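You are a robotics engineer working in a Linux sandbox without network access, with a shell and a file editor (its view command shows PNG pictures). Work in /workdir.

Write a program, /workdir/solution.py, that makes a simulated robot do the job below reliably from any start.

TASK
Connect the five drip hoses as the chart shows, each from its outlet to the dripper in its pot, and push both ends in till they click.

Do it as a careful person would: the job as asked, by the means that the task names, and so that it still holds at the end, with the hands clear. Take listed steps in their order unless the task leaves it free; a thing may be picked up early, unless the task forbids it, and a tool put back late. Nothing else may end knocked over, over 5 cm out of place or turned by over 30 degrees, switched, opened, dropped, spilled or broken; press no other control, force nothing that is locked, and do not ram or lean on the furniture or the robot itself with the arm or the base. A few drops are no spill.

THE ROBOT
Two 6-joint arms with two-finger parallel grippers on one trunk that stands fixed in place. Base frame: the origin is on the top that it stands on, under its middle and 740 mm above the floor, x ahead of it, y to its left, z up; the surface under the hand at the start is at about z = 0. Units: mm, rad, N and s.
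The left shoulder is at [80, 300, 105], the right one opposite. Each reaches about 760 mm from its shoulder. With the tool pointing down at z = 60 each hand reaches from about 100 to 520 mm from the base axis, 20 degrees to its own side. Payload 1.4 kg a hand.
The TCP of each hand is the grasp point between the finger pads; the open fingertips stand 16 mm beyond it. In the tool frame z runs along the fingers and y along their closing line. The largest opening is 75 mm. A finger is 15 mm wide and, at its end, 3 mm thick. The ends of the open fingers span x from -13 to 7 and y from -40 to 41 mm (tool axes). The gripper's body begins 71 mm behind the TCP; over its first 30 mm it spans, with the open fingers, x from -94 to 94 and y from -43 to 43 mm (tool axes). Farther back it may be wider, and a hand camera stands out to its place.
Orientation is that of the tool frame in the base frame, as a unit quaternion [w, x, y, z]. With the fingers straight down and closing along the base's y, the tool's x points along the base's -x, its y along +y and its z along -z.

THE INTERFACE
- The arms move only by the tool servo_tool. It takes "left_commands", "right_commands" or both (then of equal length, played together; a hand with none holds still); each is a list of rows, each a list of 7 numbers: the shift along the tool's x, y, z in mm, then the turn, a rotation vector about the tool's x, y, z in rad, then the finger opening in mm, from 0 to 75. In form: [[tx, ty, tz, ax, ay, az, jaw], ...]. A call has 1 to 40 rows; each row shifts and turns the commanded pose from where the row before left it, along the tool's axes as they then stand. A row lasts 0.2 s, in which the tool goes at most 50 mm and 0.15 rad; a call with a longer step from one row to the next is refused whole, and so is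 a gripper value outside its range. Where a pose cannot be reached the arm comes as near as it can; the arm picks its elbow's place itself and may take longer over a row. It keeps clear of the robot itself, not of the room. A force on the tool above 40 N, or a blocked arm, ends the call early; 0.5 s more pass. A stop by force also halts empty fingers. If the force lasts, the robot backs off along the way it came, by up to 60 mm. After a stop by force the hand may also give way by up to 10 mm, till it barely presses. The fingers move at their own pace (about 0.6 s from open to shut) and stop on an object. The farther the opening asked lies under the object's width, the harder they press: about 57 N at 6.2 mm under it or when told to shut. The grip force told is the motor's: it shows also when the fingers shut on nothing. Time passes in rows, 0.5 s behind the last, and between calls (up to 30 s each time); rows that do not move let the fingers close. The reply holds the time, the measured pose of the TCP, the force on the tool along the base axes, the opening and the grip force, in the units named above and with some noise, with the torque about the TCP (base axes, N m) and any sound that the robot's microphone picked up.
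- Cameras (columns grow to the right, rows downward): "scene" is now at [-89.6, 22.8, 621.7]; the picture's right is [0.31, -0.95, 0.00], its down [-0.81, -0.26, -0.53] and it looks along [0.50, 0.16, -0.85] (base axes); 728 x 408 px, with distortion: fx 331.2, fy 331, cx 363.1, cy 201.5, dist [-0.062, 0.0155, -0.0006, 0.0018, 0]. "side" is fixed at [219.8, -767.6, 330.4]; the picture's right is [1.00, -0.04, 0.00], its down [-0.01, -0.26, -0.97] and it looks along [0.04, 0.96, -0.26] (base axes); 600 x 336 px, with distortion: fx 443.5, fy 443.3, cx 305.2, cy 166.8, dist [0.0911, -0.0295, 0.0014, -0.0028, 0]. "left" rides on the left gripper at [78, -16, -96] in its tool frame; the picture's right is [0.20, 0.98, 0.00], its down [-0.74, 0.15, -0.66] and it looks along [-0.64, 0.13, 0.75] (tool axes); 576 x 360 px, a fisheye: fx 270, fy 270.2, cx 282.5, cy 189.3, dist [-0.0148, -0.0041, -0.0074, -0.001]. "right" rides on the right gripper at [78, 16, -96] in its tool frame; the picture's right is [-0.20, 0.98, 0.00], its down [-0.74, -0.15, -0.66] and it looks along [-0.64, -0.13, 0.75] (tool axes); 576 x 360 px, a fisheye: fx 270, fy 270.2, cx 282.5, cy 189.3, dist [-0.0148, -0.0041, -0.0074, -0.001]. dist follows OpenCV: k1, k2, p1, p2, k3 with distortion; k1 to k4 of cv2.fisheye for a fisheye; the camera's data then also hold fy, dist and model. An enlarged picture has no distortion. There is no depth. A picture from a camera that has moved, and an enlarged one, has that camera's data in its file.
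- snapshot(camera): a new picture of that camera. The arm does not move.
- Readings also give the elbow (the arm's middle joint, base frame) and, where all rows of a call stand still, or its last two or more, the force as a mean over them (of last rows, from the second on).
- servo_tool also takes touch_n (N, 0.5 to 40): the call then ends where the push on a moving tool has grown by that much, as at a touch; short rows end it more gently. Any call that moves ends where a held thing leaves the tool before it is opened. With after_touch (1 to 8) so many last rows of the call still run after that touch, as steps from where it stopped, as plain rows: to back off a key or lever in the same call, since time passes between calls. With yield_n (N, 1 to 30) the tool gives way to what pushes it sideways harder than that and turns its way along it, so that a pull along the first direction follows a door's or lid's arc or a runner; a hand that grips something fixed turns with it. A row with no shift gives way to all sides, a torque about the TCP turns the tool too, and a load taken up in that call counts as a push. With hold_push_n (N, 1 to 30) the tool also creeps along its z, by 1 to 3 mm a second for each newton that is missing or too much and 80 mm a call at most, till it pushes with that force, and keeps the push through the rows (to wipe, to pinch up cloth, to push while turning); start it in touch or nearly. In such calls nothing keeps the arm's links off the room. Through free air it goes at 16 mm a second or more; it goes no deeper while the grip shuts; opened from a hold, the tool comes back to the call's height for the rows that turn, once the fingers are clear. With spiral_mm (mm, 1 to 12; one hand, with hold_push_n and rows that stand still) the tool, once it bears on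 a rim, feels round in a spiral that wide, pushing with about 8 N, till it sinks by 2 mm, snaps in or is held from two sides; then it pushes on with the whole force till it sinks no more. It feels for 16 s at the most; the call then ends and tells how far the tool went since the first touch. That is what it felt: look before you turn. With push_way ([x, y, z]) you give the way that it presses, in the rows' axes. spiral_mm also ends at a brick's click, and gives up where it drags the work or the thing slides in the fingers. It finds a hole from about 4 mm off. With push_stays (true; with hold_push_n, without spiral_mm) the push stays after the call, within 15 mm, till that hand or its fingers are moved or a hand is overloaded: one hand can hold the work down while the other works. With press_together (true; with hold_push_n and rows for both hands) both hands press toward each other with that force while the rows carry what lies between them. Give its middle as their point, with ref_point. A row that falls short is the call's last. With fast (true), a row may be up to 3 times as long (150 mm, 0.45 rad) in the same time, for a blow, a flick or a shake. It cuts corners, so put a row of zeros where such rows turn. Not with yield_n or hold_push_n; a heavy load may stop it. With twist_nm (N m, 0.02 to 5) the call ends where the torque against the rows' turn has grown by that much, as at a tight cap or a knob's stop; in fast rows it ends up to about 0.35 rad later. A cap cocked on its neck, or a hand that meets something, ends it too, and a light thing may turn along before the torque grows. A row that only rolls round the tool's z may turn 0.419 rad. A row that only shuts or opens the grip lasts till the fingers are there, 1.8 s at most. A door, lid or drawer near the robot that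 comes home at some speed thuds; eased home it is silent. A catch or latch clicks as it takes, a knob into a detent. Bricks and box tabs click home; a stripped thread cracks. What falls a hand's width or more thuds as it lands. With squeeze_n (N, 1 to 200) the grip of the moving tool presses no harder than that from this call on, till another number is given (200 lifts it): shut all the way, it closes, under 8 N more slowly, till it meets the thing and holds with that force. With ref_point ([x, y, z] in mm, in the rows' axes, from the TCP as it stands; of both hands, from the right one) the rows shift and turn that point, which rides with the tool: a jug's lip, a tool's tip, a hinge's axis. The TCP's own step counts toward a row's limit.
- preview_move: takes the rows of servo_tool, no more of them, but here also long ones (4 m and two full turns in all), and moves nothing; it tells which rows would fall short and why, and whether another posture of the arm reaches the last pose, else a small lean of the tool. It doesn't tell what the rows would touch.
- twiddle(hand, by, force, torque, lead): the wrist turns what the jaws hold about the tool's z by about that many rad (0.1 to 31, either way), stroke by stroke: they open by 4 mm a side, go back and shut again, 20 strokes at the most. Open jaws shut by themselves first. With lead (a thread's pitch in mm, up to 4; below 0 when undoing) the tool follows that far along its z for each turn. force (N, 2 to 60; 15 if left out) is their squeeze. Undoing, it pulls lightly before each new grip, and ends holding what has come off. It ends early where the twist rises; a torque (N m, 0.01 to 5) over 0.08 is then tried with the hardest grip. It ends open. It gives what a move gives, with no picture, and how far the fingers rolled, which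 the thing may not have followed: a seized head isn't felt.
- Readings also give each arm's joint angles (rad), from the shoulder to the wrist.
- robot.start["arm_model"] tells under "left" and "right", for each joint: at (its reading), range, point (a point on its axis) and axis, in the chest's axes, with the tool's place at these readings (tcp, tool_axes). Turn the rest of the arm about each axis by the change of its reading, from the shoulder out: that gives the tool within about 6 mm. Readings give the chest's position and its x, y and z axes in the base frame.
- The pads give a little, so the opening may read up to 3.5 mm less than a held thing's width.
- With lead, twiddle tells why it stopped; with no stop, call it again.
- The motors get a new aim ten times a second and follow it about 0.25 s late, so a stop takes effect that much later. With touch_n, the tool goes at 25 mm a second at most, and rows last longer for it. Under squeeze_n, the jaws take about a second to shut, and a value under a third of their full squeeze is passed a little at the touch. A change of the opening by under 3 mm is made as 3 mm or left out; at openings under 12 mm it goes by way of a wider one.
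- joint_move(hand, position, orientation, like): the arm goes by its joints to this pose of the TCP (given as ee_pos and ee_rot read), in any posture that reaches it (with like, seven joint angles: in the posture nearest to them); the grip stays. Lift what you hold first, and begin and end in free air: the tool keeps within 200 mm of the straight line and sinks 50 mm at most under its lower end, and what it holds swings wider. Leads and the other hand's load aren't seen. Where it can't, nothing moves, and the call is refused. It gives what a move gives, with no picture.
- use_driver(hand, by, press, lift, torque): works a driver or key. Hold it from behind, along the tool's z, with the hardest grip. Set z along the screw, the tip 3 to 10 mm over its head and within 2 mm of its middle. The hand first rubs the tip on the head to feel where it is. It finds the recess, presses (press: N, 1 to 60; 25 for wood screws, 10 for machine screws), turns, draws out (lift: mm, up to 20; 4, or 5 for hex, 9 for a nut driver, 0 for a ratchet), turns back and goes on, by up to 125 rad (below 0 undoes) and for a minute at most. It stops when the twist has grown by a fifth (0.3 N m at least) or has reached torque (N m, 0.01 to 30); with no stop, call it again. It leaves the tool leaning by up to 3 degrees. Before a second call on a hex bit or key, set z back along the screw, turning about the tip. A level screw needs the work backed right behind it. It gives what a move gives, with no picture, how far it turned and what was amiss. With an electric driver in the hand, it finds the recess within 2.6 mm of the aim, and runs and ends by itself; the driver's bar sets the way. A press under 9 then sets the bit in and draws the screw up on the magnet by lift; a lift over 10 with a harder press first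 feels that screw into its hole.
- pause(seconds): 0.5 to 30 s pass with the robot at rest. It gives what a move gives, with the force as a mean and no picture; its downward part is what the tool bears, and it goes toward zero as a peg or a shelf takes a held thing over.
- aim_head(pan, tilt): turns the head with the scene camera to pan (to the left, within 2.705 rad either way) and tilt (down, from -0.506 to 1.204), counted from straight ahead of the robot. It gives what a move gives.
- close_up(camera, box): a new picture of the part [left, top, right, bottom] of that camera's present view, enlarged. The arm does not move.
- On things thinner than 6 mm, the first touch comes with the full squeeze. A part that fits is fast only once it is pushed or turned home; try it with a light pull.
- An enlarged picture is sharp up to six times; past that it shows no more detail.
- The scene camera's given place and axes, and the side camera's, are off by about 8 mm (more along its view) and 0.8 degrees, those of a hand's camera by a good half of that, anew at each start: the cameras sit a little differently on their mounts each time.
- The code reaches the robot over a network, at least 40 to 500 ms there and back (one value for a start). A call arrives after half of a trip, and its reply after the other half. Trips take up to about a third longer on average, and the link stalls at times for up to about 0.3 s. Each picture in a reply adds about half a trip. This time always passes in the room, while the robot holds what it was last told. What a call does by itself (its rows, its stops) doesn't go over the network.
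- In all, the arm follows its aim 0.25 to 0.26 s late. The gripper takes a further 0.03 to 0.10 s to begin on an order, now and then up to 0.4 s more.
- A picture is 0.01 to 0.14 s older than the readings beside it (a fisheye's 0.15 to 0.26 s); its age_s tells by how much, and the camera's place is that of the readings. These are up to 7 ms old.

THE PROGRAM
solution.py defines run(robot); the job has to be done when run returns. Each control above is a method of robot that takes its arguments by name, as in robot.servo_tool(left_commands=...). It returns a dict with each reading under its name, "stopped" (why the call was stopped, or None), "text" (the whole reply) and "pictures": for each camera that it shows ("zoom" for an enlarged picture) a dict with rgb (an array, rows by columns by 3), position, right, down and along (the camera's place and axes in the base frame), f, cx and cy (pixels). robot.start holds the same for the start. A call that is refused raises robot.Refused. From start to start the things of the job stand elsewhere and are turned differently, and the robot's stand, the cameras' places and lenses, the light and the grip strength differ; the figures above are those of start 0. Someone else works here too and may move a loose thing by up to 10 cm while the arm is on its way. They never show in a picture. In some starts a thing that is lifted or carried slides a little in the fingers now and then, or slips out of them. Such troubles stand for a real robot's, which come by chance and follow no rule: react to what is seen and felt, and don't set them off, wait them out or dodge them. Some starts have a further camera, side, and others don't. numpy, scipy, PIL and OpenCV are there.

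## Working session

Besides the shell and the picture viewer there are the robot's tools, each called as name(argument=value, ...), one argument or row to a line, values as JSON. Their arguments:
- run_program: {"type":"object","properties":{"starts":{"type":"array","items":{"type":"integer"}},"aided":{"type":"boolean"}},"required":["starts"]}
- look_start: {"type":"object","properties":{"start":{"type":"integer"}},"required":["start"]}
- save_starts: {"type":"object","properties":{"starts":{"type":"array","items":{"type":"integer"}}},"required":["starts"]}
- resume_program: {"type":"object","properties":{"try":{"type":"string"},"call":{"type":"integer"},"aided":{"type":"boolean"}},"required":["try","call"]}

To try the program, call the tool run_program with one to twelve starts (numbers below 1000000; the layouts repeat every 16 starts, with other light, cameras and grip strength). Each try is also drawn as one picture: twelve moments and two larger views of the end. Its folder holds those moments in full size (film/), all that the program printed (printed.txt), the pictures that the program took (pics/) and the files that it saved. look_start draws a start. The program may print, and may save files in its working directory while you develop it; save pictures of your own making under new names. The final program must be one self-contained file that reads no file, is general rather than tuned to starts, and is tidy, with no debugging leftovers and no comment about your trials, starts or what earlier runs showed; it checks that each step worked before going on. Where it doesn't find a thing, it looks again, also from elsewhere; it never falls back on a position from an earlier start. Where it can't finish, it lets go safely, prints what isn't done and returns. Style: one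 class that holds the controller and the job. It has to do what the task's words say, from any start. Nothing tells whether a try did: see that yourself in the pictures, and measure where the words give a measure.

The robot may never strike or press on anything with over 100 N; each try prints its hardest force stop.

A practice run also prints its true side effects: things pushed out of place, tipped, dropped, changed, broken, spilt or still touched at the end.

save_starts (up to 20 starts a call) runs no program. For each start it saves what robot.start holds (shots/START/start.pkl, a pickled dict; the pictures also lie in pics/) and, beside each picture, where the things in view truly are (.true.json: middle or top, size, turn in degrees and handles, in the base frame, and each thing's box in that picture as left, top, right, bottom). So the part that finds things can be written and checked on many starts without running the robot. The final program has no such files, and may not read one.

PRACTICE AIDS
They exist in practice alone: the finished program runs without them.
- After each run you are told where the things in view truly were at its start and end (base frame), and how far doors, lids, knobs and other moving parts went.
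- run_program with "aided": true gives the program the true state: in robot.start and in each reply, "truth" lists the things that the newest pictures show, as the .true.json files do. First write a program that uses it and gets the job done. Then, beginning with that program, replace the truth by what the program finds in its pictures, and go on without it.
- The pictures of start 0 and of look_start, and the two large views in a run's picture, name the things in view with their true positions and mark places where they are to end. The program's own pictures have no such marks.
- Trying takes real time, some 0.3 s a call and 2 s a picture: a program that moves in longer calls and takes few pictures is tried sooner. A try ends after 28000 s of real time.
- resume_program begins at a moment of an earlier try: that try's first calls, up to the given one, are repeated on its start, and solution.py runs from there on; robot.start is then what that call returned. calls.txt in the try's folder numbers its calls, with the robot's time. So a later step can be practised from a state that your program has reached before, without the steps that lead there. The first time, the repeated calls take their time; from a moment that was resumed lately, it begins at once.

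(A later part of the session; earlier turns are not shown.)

```bash
cd /workdir; cat src/1_core.py src/2_vision.py
```

```text
"""Connects five drip hoses, each from its outlet on the manifold to the dripper in its pot.

The chart is read with the head camera, and the arms and cameras are calibrated on the manifold's
digits and the chart's icons.  Each hose end is then picked up with a leaning hand, set upright
into its socket under the hand camera, gripped again from above and pushed till it clicks.
Lengths are in mm and angles in rad; places are in the base frame unless a name says otherwise.
"""
import itertools
from types import SimpleNamespace as Bag

import cv2
import numpy as np
from scipy.optimize import least_squares
from scipy.sparse import diags
from scipy.sparse.csgraph import dijkstra
from scipy.spatial.transform import Rotation

UP = np.array([0.0, 0.0, 1.0])
FLAT = np.array([1.0, 1.0, 0.0])
DEG = np.pi / 180
CUBE = np.array(list(itertools.product((-1.0, 1.0), repeat=3)))

# The arms.
JOINTS = [0, 1, 3, 4, 5, 6]                              # the readings that belong to real joints
SHOULDER, UPPER_ARM, FOREARM, WRIST = (20.0, 41.0), 264.0, (245.0, 60.0), 74.0
WRIST_IN_TOOL = np.array([-44.0, 0.0, -166.3])
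STIFFNESS = np.array([80.0, 80.0, 80.0, 10.0, 10.0, 10.0]) * 1000       # N mm per rad
FINGER_TIP = np.array([6.0, 1.5, 15.0])                  # the end as the camera sees it, when shut
FRICTION = np.array([5.0, 9.0, 9.0, 10.0, 8.0, 7.0]) / 1000             # a joint's lag in rad


def unit(v):
    v = np.asarray(v, float)
    return v / (np.linalg.norm(v, axis=-1, keepdims=True) + 1e-12)


def length(v):
    return np.linalg.norm(v, axis=-1)


def level(azimuth):
    """The horizontal direction of an azimuth."""
    return np.stack([np.cos(azimuth), np.sin(azimuth), np.zeros_like(azimuth, float)], -1)


def azimuth_of(v):
    return np.arctan2(v[1], v[0])


def turn(vector):
    return cv2.Rodrigues(np.asarray(vector, float))[0]


def turn_vector(matrix):
    return Rotation.from_matrix(matrix).as_rotvec()


def axes_from(z, x):
    """The right-handed axes with this z, and with x as near to the given one as can be."""
    z = unit(z)
    x = unit(x - z * (x @ z))
    return np.column_stack([x, np.cross(z, x), z])


def holding(pin, front, angle):
    """The tool's axes when a pin points along `pin`, at `angle` to the fingers.

    The hand and its camera lie toward `front`, which is square to the pin.
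    """
    return axes_from(np.cos(angle) * pin - np.sin(angle) * front,
                     np.sin(angle) * pin + np.cos(angle) * front)


def picking(azimuth, angle):
    """The tool's axes over a lying connector whose pin points to `azimuth`."""
    return holding(level(azimuth), UP, angle)


def plugging(heading, angle):
    """The tool's axes at an upright connector that the hand comes to along `heading`."""
    return holding(-UP, -level(heading), angle)


def forward(arm, q):
    """The tool's place and axes, and a point on and the direction of each joint's axis."""
    steps = [(0, 0, 0), (SHOULDER[0], 0, SHOULDER[1]), (0, 0, UPPER_ARM),
             (FOREARM[0], 0, FOREARM[1]), (0, 0, -WRIST), (0, 0, 0)]
    own = np.array([(0, 0, -arm.side), (0, 1, 0), (0, 1, 0), (0, 1, 0),
                    (arm.side, 0, 0), (0, 0, arm.side)], float)
    angles = q - np.array([0, 0, 1, 1, 1, 0]) * np.pi / 2
    place, axes, points, directions = arm.base, np.eye(3), [], []
    for step, axis, angle in zip(steps, own, angles):
        place = place + axes @ step
        points.append(place)
        directions.append(axes @ axis)
        axes = axes @ turn(axis * angle)
    axes = axes * [-1, 1, -1]
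    return place - axes @ WRIST_IN_TOOL, axes, np.array(points), np.array(directions)


def inverse(arm, place, axes):
    """The joint angles for a pose of the tool; not finite where it is out of reach."""
    wrist = place + axes @ WRIST_IN_TOOL - arm.base
    swing = azimuth_of(wrist)
    m = turn(-swing * UP) @ (axes * [-1, 1, -1])
    pitch, yaw = np.arctan2(m[0, 2], m[2, 2]), -np.arcsin(np.clip(m[1, 2], -1, 1))
    out = np.hypot(*wrist[:2]) - SHOULDER[0] + WRIST * np.sin(pitch)
    up = wrist[2] - SHOULDER[1] + WRIST * np.cos(pitch)
    forearm = np.hypot(*FOREARM)
    cosine = (out ** 2 + up ** 2 - UPPER_ARM ** 2 - forearm ** 2) / (2 * UPPER_ARM * forearm)
    if abs(cosine) > 1:
        return np.full(6, np.nan)
    bend = np.arccos(cosine)
    lift = np.arctan2(out, up) - np.arctan2(forearm * np.sin(bend), UPPER_ARM + forearm * cosine)
    elbow = bend - np.arctan2(*FOREARM) + np.pi / 2
    return np.array([-arm.side * swing, lift, elbow, pitch - lift - elbow + np.pi,
                     arm.side * yaw + np.pi / 2, arm.side * np.arctan2(m[1, 0], m[1, 1])])


def joint_room(arm, q):
    """How far the joints are from their limits and from a stretched elbow; -1 if out of reach."""
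    if not np.isfinite(q).all():
        return -1.0
    bend = q[2] + np.arctan2(*FOREARM) - np.pi / 2
    return min((q - arm.limits[:, 0]).min(), (arm.limits[:, 1] - q).min(), 0.43 * bend ** 2)


def joint_load(arm, q, force, at):
    """The joints' torques for a force at a point that is given in the tool's axes."""
    place, axes, points, directions = forward(arm, q)
    return np.cross(directions, place + axes @ at - points) @ force


def joint_error(arm, q):
    """By how much the joints truly stand off their readings: a bias, and a sag under the hand."""
    moment = joint_load(arm, q, -UP, np.array([-30.0, 0.0, -100.0])) / 100
    return arm.bias + arm.sag * moment


def truly(arm, q):
    """What `forward` gives, for where the arm truly is at these readings."""
    place, axes, points, directions = forward(arm, q + joint_error(arm, q))
    return place + arm.shift, axes, points + arm.shift, directions


# The things of the job.
POT_HUES = {"red": 356, "orange": 22, "yellow": 45, "blue": 215, "purple": 275}
CHART_BARS = {"green": (0.22, 0.56, 0.32), "black": (0.22, 0.22, 0.24), "white": (1.0, 1.0, 1.0),
              "brown": (0.55, 0.37, 0.28), "grey": (0.68, 0.69, 0.74)}         # as parts of white
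PITCH = 50.0
DIGIT_PITCH, DIGIT_Z, DIGIT_AHEAD = 49.5, 18.0, 21.0     # on the slope before the outlets
OUTLET_Z, DRIPPER_Z, RIM_Z, PLANT_Z = 44.0, 95.0, 78.0, 150.0
OUTLET_HEIGHT, DRIPPER_HEIGHT = 10.0, 20.3
POT_RADIUS, SOCKET_RADIUS, RING_RADIUS = 46.0, 9.5, 3.9


def view_of(picture):
    """A picture with its camera's data, as the functions below take it."""
    u, _, vt = np.linalg.svd(np.column_stack([picture[k] for k in ("right", "down", "along")]))
    return Bag(rgb=np.asarray(picture["rgb"], np.float32), axes=u @ vt,
               place=np.array(picture["position"], float),
               focal=np.array([picture["f"], picture.get("fy", picture["f"])]),
               centre=np.array([picture["cx"], picture["cy"]]),
               dist=picture.get("dist"), fisheye=picture.get("model") == "fisheye")


def placed(view, place, axes):
    return Bag(**{**vars(view), "place": place, "axes": axes})


def through_lens(view, xy):
    """Where the lens puts what an ideal camera of its kind would show at xy."""
    if view.dist is None:
        return xy
    x, y, k = xy[..., 0], xy[..., 1], view.dist
    r2 = x * x + y * y
    if view.fisheye:
        r2 = np.minimum(r2, 1.7)
        return xy * (1 + r2 * (k[0] + r2 * (k[1] + r2 * (k[2] + r2 * k[3]))))[..., None]
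    gain = 1 + r2 * (k[0] + r2 * (k[1] + r2 * k[4]))
    return np.stack([x * gain + 2 * k[2] * x * y + k[3] * (r2 + 2 * x * x),
                     y * gain + 2 * k[3] * x * y + k[2] * (r2 + 2 * y * y)], -1)


def project(view, points):
    seen = (np.asarray(points, float) - view.place) @ view.axes
    if view.fisheye:
        xy = unit(seen[..., :2]) * np.arctan2(length(seen[..., :2]), seen[..., 2])[..., None]
    else:
        xy = seen[..., :2] / np.maximum(seen[..., 2:], 1.0)
    return through_lens(view, xy) * view.focal + view.centre


def on_level(view, pixels, z):
    """The points at height z that these pixels show."""
    bent = (np.asarray(pixels, float) - view.centre) / view.focal
    xy = bent.copy()
    for _ in range(10):
        xy += bent - through_lens(view, xy)
    off = length(xy)[..., None]
    rays = np.concatenate([unit(xy) * np.sin(off), np.cos(off)] if view.fisheye
                          else [xy, np.ones_like(off)], -1) @ view.axes.T
    return view.place + rays * ((z - view.place[2]) / rays[..., 2])[..., None]


def sample(image, pixels):
    """The image at these pixels, which come as rows by columns by 2; zero outside of it."""
    return cv2.remap(image, np.asarray(pixels, np.float32), None, cv2.INTER_LINEAR)


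def blur(image, sigma):
    return cv2.GaussianBlur(image, (0, 0), sigma)


def disc(diameter):
    return cv2.getStructuringElement(cv2.MORPH_ELLIPSE, (int(diameter) | 1,) * 2)


def grid_round(middle, half, step):
    """Points of the level plane through `middle`: x grows with the row, y with the column."""
    half = np.broadcast_to(half, 2)
    x, y = (np.arange(-h, h + step / 2, step) for h in half)
    return middle + np.stack(np.meshgrid(x, y, [0.0], indexing="ij"), -1)[:, :, 0]


def peak_of(scores):
    return np.unravel_index(np.argmax(scores), scores.shape)


def white_of(rgb):
    soft = blur(rgb, 1.2)
    pale = soft.min(-1)
    return soft[pale >= np.percentile(pale, 98)].mean(0)


def pot_colour_masks(rgb, white):
    """For each pot colour, the pixels that have it."""
    hue, saturation, value = cv2.split(cv2.cvtColor(blur(rgb, 0.7) / white, cv2.COLOR_RGB2HSV))
    off = np.abs((hue[..., None] - list(POT_HUES.values()) + 180) % 360 - 180)
    vivid = (saturation > 0.4) & (value > 0.3) & (off.min(-1) < 22)
    least = {"blue": 0.55, "yellow": 0.6, "orange": 0.6}
    return {name: vivid & (off.argmin(-1) == i) & (saturation > least.get(name, 0))
            for i, name in enumerate(POT_HUES)}


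def blobs(mask, least, widest):
    """Each blob's window in the picture, its mask there, and the mask of a band round it."""
    count, labels, stats, _ = cv2.connectedComponentsWithStats(mask.astype(np.uint8))
    for i, (left, top, width, height, area) in enumerate(stats[1:], 1):
        inside = min(left, top, mask.shape[1] - left - width, mask.shape[0] - top - height) > 4
        if inside and area >= least and max(width, height) <= widest:
            window = np.s_[top - 5:top + height + 5, left - 5:left + width + 5]
            blob = (labels[window] == i).astype(np.uint8)
            yield window, blob > 0, cv2.dilate(blob, disc(9)) > cv2.dilate(blob, disc(5))


def middle_of(window, weights):
    rows, columns = np.mgrid[window]
    return np.array([(weights * columns).sum(), (weights * rows).sum()]) / weights.sum()


def digit_spots(view):
    """The middles of white marks on black, as the manifold's digits are."""
    pale = blur(view.rgb, 0.6).min(-1)
    ground = cv2.morphologyEx(pale, cv2.MORPH_OPEN, disc(21))
    spots = []
    for window, blob, band in blobs((pale > 1.7 * ground + 15) & (ground < 100), 10, 70):
        bright, dark = np.percentile(pale[window][blob], 80), np.percentile(pale[window][band], 90)
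        red, _, blue = np.median(view.rgb[window][band], 0)
        if bright > 100 and dark < 0.55 * bright and red < 1.6 * blue + 10:        # not a ring on brass
            near = cv2.dilate(blob.astype(np.uint8), disc(5))
            spots.append(middle_of(window, near * np.maximum(pale[window] - dark, 0)))
    return np.reshape(spots, (-1, 2))


def icon_spots(view):
    """The middle of each pot icon of the chart that is in full view, by its colour."""
    white = white_of(view.rgb)
    pale = (view.rgb / white).min(-1)
    spots = {}
    for name, mask in pot_colour_masks(view.rgb, white).items():
        mask = cv2.morphologyEx(mask.astype(np.uint8), cv2.MORPH_OPEN, disc(5))
        found = [(blob.sum(), *middle_of(window, blob)) for window, blob, band in blobs(mask, 40, 90)
                 if np.percentile(pale[window][band], 15) > 0.65 and blob.mean() > 0.2]
        if found:
            spots[name] = np.array(max(found)[1:])
    return spots


def read_chart(view):
    """The hose and the pot colour of each line of the chart from the top down, or None."""
    icons = icon_spots(view)
    if len(icons) < len(POT_HUES):
        return None
    pots = sorted(icons, key=lambda name: icons[name][1])
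    pitches = np.gradient([icons[name][1] for name in pots])
    misfit = []
    for name, pitch in zip(pots, pitches):
        window = np.stack(np.meshgrid(np.linspace(-1.4, -0.9, 9), np.linspace(0, 0.45, 24)), -1)
        strip = sample(view.rgb, icons[name] + pitch * window).mean(1)
        paper = np.percentile(strip, 85, axis=0)
        bar = min((np.median(strip[i:i + 9], 0) for i in range(16)), key=np.sum) / paper
        misfit.append(length(bar - np.array(list(CHART_BARS.values()))))
    order = min(itertools.permutations(range(len(pots))),
                key=lambda order: np.array(misfit)[range(len(pots)), order].sum())
    if max(row[i] for row, i in zip(misfit, order)) > 0.35:
        return None
    return [(list(CHART_BARS)[i], pot) for i, pot in zip(order, pots)]


def digit_row(view):
    """The places of the manifold's five digits from left to right, or None."""
    spots = on_level(view, digit_spots(view), DIGIT_Z)
    rows = []
    for first, last in itertools.permutations(spots, 2):
        if first[1] > last[1] and abs(length(last - first) - 4 * PITCH) < 14:
            gaps = length(np.linspace(first, last, 5)[:, None] - spots)
            if gaps.min(1).max() < 5:
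                rows.append((gaps.min(1).sum(), spots[gaps.argmin(1)]))
    return min(rows, key=lambda row: row[0])[1] if rows else None


def match_digits(expected, spots, gate):
    """Pairs of digit number and pixel: within `gate`, or without one by the whole row's pattern."""
    if not len(spots):
        return []
    offsets = spots[None] - expected[:, None]
    if gate is None:
        gate = 0.35 * length(np.diff(expected, axis=0)).min()
        shift = min(offsets[2], key=lambda shift: length(offsets - shift).min(1).max())
        offsets = offsets - shift
        if length(offsets).min(1).max() > gate:
            return []
    return [(i, spots[gaps.argmin()]) for i, gaps in enumerate(length(offsets)) if gaps.min() <= gate]


def finger_tips(view, expected, behind):
    """The pixels of the two dark fingertips, which point from `behind` to about `expected`."""
    grey = blur(view.rgb.max(-1), 1.0)
    dark = (grey < 0.62 * np.percentile(grey, 70)).astype(np.uint8)
    _, labels = cv2.connectedComponents(cv2.morphologyEx(dark, cv2.MORPH_OPEN, disc(5)))
    tips = []
    for tip, root in zip(expected, behind):
        pixels = np.argwhere(labels)[:, ::-1]
        if not len(pixels):
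            return None
        column, row = pixels[length(pixels - root).argmin()]
        pixels = np.argwhere(labels == labels[row, column])[:, ::-1]
        pixels = pixels[length(pixels - tip) < 1.5 * length(tip - root)]
        ahead = pixels @ unit(tip - root)
        tips.append(pixels[ahead > ahead.max() - 3].mean(0))
    return np.array(tips)


def find_pot(views, white, name, middle, half):
    """The middle of that pot's rim and how much of the rim is seen, in a region of the table."""
    step = 2.0
    grid = grid_round(middle * FLAT + RIM_Z * UP, half, step)
    masks = [sample(pot_colour_masks(view.rgb, white)[name].astype(np.float32), project(view, grid))
             for view in views]
    radius = length(grid_round(np.zeros(3), POT_RADIUS + 8, step))
    rim, soil = np.abs(radius - POT_RADIUS + 2.5) < 2, radius < POT_RADIUS - 20
    scores = cv2.filter2D(np.max(masks, 0), -1, rim / rim.sum() - soil / soil.sum())
    return grid[peak_of(scores)], scores.max()


def find_ring(view, guess, half):
    """The best place near `guess`, at its height, for a socket's white ring, and its score to 1."""
    step = 0.4
    grid = grid_round(guess, half + 8, step)
    pale = blur(sample(np.log(view.rgb.min(-1) + 20), project(view, grid)), 0.8)
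    size = pale.shape[::-1]

    def at(offset):
        return cv2.warpAffine(pale, np.float32([[1, 0, -offset[1] / step], [0, 1, -offset[0] / step]]),
                              size, borderMode=cv2.BORDER_REPLICATE)

    scores = 0
    for out in level(np.arange(16) * np.pi / 8):
        ridge = at(out * RING_RADIUS) - np.maximum(at(out * 1.6), at(out * 6.6))
        scores = scores + np.clip(ridge / 0.25, -1, 1) / 16
    scores[length(grid - guess) > half] = -1
    return grid[peak_of(scores)], scores.max()
```

```bash
cd /workdir; cat src/3_hoses.py src/4_outlines.py
```

```text
# Bounds on how a colour differs from the table's: in log red over blue, log green, log brightness.
TINTS = {"green": ((-0.3, 0.55), (0.2, 9), (-9, 0.2)),
         "black": ((0.02, 0.45), (-0.2, 0.16), (-9, -0.38)),
         "white": ((0.1, 0.5), (-0.15, 0.15), (0.15, 9)),
         "brown": ((0.45, 9), (-0.3, 0.09), (-9, 0.1)),
         "grey": ((0.09, 0.42), (-0.15, 0.15), (-0.36, 0.17)),
         "brass": ((0.55, 9), (0.1, 9), (-9, 9))}
# A connector along its pin, from its middle: the hose's start, the body's two ends, the pin's tip.
TAIL, BODY_BACK, BODY_FRONT, PIN_TIP = -19.5, -13.5, 8.5, 19.5
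BODY_RADIUS, PIN_RADIUS, HOSE_WIDTH, HOSE_LENGTH = 6.0, 3.0, 5.0, 416.0
SURE = 0.74                               # the score from which a connector or piece is beyond doubt


def tint_maps(view, grid, bodies=()):
    """For each hose colour and for brass, how surely each point of a 1 mm grid has it.

    What lies behind the convex `bodies`, each given by its corners, is left out.
    """
    rgb = view.rgb.copy()
    for corners in bodies:
        if ((corners - view.place) @ view.axes[:, 2]).min() > 20:
            cv2.fillConvexPoly(rgb, cv2.convexHull(np.int32(project(view, corners))), (0, 0, 0))
    rgb = sample(rgb, project(view, grid))
    tints = np.log(rgb + 6) @ np.float32([[1, -0.5, 1 / 3], [0, 1, 1 / 3], [-1, -0.5, 1 / 3]])
    seen = cv2.erode((rgb.min(-1) > 0).astype(np.uint8), disc(3)) > 0
    if seen.sum() < 100:
        return {name: np.zeros(seen.shape, np.float32) for name in TINTS}
    table = np.median(tints[seen & (tints[..., 0] <= np.percentile(tints[seen, 0], 40))], 0)
    for _ in range(3):
        bare = np.float32(seen & (abs(tints - table) < (0.07, 0.06, 0.35)).all(-1))
        table = (blur(tints * bare[..., None], 14) + 0.01 * table) / (blur(bare, 14) + 0.01)[..., None]
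    tints = blur(tints - table, 0.6)
    maps = {}
    for name, bounds in TINTS.items():
        low, high = np.transpose(bounds)
        inside = (np.minimum(tints - low, high - tints) / (0.08, 0.08, 0.14)).min(-1)
        maps[name] = np.float32(seen * np.clip(inside + 0.5, 0, 1))
    return maps


def laid_on(image, x, y, azimuth, along, across):
    """An image of a 1 mm grid at points along and across each of several poses, a row for each."""
    x, y, azimuth = (np.reshape(value, (-1, 1)) for value in (x, y, azimuth))
    along, across = np.ravel(along), np.ravel(across)
    rows = x + along * np.cos(azimuth) - across * np.sin(azimuth)
    columns = y + along * np.sin(azimuth) + across * np.cos(azimuth)
    return sample(image, np.dstack([columns, rows]))


def end_stencil():
    """Points along and across a lying connector, and weights for its colour and for brass there."""
    along, across = np.meshgrid(np.arange(-30, 24, 1.5), np.arange(-11, 11.1, 1.375))
    off = abs(across)

    def share(first, last, inner, outer):
        mask = (along > first) & (along < last) & (off >= inner) & (off < outer)
        return mask / mask.sum()

    own = (0.35 * share(BODY_BACK, BODY_FRONT, 0, 3.5) + 0.35 * share(BODY_BACK, BODY_FRONT, 3.5, 6)
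           + 0.1 * share(-30, BODY_BACK, 0, 2.5) - 0.5 * share(-22, BODY_FRONT, 7.5, 12)
           - 0.3 * share(BODY_FRONT + 1, 24, 0, 8) - 0.1 * share(-30, TAIL, 4, 8))
    brass = 0.4 * share(BODY_FRONT, PIN_TIP - 2, 0, 3) - 0.4 * share(BODY_FRONT, 24, 5, 9)
    used = (own != 0) | (brass != 0)
    return along[used], across[used], own[used], brass[used]


def find_ends(maps, grid, colour):
    """The lying connectors of that colour, the surest first: middle, the pin's azimuth, score."""
    along, across, *weights = end_stencil()

    def best(poses):
        poses = np.array(list(itertools.product(*poses)))
        body, pin = (laid_on(maps[name], *poses.T, along, across) @ weight
                     for name, weight in zip((colour, "brass"), weights))
        scores = body + pin - 2 * np.maximum(0.12 - pin, 0)
        return (*poses[scores.argmax()], scores.max())

    thick = blur(maps[colour], 3.5) - 0.7 * blur(maps[colour], 9)
    near_brass = cv2.dilate(blur(maps["brass"], 2.5), disc(49)) > 0.1
    spots = np.argwhere((thick >= cv2.dilate(thick, disc(9))) & (thick > 0.22) & near_brass)
    ends = []
    for x, y in sorted(spots, key=lambda spot: -thick[tuple(spot)])[:40]:
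        azimuth, span = 0.0, np.pi
        for reach, count in ((7.5, 7), (2.0, 5), (0.6, 5)):
            steps = np.linspace(-reach, reach, count)
            x, y, azimuth, score = best((x + steps, y + steps, azimuth + np.linspace(-span, span, 25)))
            span = max(span / 12, 0.08)
        ends.append(Bag(middle=grid[0, 0] + (x, y, 0), azimuth=azimuth, score=score, colour=colour,
                        width=2 * BODY_RADIUS))
    return distinct([end for end in ends if end.score > 0.6])


def distinct(ends):
    """The surest first, without those that are the same connector again."""
    kept = []
    for end in sorted(ends, key=lambda end: -end.score):
        if all(length(end.middle - other.middle) > 14 for other in kept):
            kept.append(end)
    return kept


def find_pieces(maps, grid, colour):
    """Straight pieces of that hose, about a centimetre apart: middle and azimuth."""
    alone = maps[colour] - 0.5 * np.max([maps[name] for name in maps if name != colour], 0)
    spots = np.argwhere(blur(maps[colour], 1.2) > 0.5)
    spots = spots[np.unique(spots // 10, axis=0, return_index=True)[1]][:400]
    core = np.meshgrid(np.arange(-14, 15, 2), (-0.6, 0.6))
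    flanks = np.meshgrid(np.arange(-14, 15, 2), (-6, -4, 4, 6))
    asides, azimuths = np.meshgrid(np.arange(-4, 4.1, 0.67), np.arange(36) * np.pi / 36)
    pieces = []
    for spot in spots:
        x, y = spot[0] - asides * np.sin(azimuths), spot[1] + asides * np.cos(azimuths)
        scores = (laid_on(alone, x, y, azimuths, *core).mean(1)
                  - laid_on(maps[colour], x, y, azimuths, *flanks).mean(1))
        i = scores.argmax()
        if scores[i] > 0.5:
            pieces.append(Bag(middle=grid[0, 0] + (x.flat[i], y.flat[i], 0), azimuth=azimuths.flat[i],
                              score=scores[i], colour=colour, width=HOSE_WIDTH))
    return pieces


def traced(pieces, start):
    """The pieces in their order along the hose from `start`, turned that way, each with its `run`."""
    chain, place, run = [], start, 0.0
    while pieces:
        piece = min(pieces, key=lambda piece: length(piece.middle - place))
        way = piece.middle - place
        if chain and length(way) > 80:
            break
        place, run = piece.middle, run + length(way)
        piece.azimuth, piece.run = piece.azimuth + np.pi * (level(piece.azimuth) @ way < 0), run
        pieces = [other for other in pieces if length(other.middle - place) > 12]
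        chain.append(piece)
    return chain


def covered(maps, grid, ends):
    """For how many mm other hoses lie over the one with these ends, followed from the first."""
    own = maps[ends[0].colour]
    other = np.max([image for image in maps.values() if image is not own], 0)
    toll = (1 + 8 * blur(np.clip(1 - own + other, 0, 1), 1.0) + 20 * (1 - np.maximum(own, other))).ravel()
    width = own.shape[1]
    strides = {1: 1.0, width: 1.0, width - 1: 1.41, width + 1: 1.41}
    graph = diags([(toll[:-i] + toll[i:]) * size / 2 for i, size in strides.items()], list(strides))
    first, *path = (length(grid - end.middle).argmin() for end in ends)
    totals, before = dijkstra(graph, False, first, True, limit=4000)
    reach = np.minimum(length(grid - ends[0].middle).ravel(), HOSE_LENGTH - 20)
    path = path or [np.argmax(7 * reach - totals)]
    while before[path[-1]] >= 0:
        path.append(before[path[-1]])
    return int(((other - own).ravel()[path] > 0.5).sum())


def clutter(maps, grid, thing, behind, halo=("black", "grey")):
    """How many mm² of other things lie where the fingers come down beside a connector or piece.

    Its own colour, and the tints of a `halo` of blur and shadow, count only farther out.
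    """
    edge = thing.width / 2
    along, across = np.meshgrid(np.arange(-behind, 9), np.r_[-8:0, 1:9])
    pose = (*(thing.middle - grid[0, 0])[:2], thing.azimuth, along, across + np.sign(across) * (edge + 1.5))
    found = [laid_on(image, *pose) * (abs(across.ravel()) > 3 * (name in (thing.colour, *halo)))
             for name, image in maps.items()]
    return float((np.max(found, 0) > 0.6).sum())
def strokes(first, last, count):
    """A line as short strokes, each a pair of points."""
    points = np.linspace(first, last, count + 1)
    return np.stack([points[:-1], points[1:]], 1)


def socket_outline(eye, top, radius, height):
    """The strokes of an upright cylinder's edges as they show from `eye`."""
    toward = azimuth_of(eye - top)
    grazing = np.arccos(radius / length((eye - top) * FLAT))
    near = radius * level(toward + np.linspace(-grazing, grazing, 25))
    far = radius * level(toward + np.linspace(grazing, 2 * np.pi - grazing, 25))
    arcs = [np.stack([arc[:-1], arc[1:]], 1) for arc in (near, far, near - height * UP)]
    sides = [strokes(point - 0.5 * UP, point - (height - 0.5) * UP, 24) for point in near[[0, -1]]]
    return top + np.concatenate(arcs + sides)


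def pin_outline(eye, tip, pin):
    """The strokes of a connector's pin and of its body's front as they show from `eye`."""
    across = unit(np.cross(pin, eye - tip))
    toward = np.cross(across, pin)
    long, wide = PIN_TIP - BODY_FRONT, PIN_RADIUS
    lines = [((long - 0.5, wide, 0), (2.2, wide, 0), 14), ((1.8, wide - 0.1, 0), (0.2, wide - 0.9, 0), 3),
             ((0, 0, 0), (0, wide - 1.2, 0), 4), ((long, 0, 3), (long, 5.8, 3), 9),
             ((long + 0.3, 6.25, 0), (long + 3, 6.25, 0), 5)]
    half = np.concatenate([strokes(*line) for line in lines])
    return tip + np.concatenate([half, half * (1, -1, 1)]) @ np.array([-pin, across, toward])


def fit_outline(view, outline, spread):
    """The numbers, of about this spread, that lay `outline` on the picture's edges, and a score to 1.

    `outline` turns the numbers into strokes.
    """
    spread = np.array(spread, float)
    x, reach = np.zeros(len(spread)), 2.3 * spread
    for sigma, step in ((5.0, 6.0), (2.5, 2.2), (1.2, 0.8), (1.0, 0.3)):
        drawn = project(view, outline(x))
        middles, normals = drawn.mean(1), unit(drawn[:, 1] - drawn[:, 0]) @ [[0, 1], [-1, 0]]
        effects = np.array([((project(view, outline(x + nudge)).mean(1) - middles) * normals).sum(1)
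                            for nudge in np.diag(spread) / 10]) * 10 / spread[:, None]
        steps = step / np.percentile(abs(effects), 85, axis=1)
        ranges = [np.arange(-n, n + 1) * size for n, size in zip(np.round(reach / steps), steps)]
        changes = np.array(list(itertools.product(*ranges)))
        moves = changes @ effects
        offsets = np.arange(-abs(moves).max() - sigma, abs(moves).max() + sigma + 1, 0.5)
        profiles = sample(blur(view.rgb, sigma), middles[:, None] + offsets[:, None] * normals[:, None])
        rise = length(np.gradient(profiles, axis=1)) * 4 * sigma / (profiles.mean((1, 2))[:, None] + 30)
        edges = np.float32(rise / (rise + 0.2) * (profiles.min(-1) > 0))
        scores = edges[np.arange(len(edges)), np.int32((moves - offsets[0]) * 2 + 0.5)].mean(1)
        best = np.argmax(scores - 0.006 * (((x + changes) / spread) ** 2).sum(1))
        x, reach = x + changes[best], np.minimum(1.6 * steps, 2.3 * spread)
    return x, scores[best]


def fit_pin(view, tip, pin):
    """The shift of a held pin's tip, as its parts across and along the view, its direction, a score."""
    ways = axes_from(tip - view.place, pin).T
    x, score = fit_outline(view, lambda x: pin_outline(view.place, tip + x[:3] @ ways, unit(pin + x[3] * ways[1])),
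                           (2.5, 1.0, 2.0, 0.04))
    return x[:2] @ ways[:2], x[2] * ways[2], unit(pin + x[3] * ways[1]), score


def fit_socket(view, top, height, slack=1.0):
    """The shift of a socket's top, as its parts across and along the view, and a score."""
    ways = axes_from(top - view.place, UP).T
    x, score = fit_outline(view, lambda x: socket_outline(view.place, top + x @ ways, SOCKET_RADIUS, height),
                           np.array([1.2, 1.2, 2.8]) * slack)
    return x[:2] @ ways[:2], x[2] * ways[2], score


def find_socket(view, guess, height):
    """The top of a socket that is within a centimetre of `guess`, seen from above, and a score."""
    rings = sorted((find_ring(view, guess + rise * UP, 13) for rise in (-8, -4, 0, 4, 8)),
                   key=lambda ring: -ring[1])
    starts = [view.place + unit(ring - view.place) * length(guess - view.place) for ring, _ in rings[:2]]
    fits = [(start, *fit_socket(view, start, height, 1.7)) for start in starts + [guess]]
    start, across, along, score = max(fits, key=lambda fit: fit[3])
    return start + across + along, score
```

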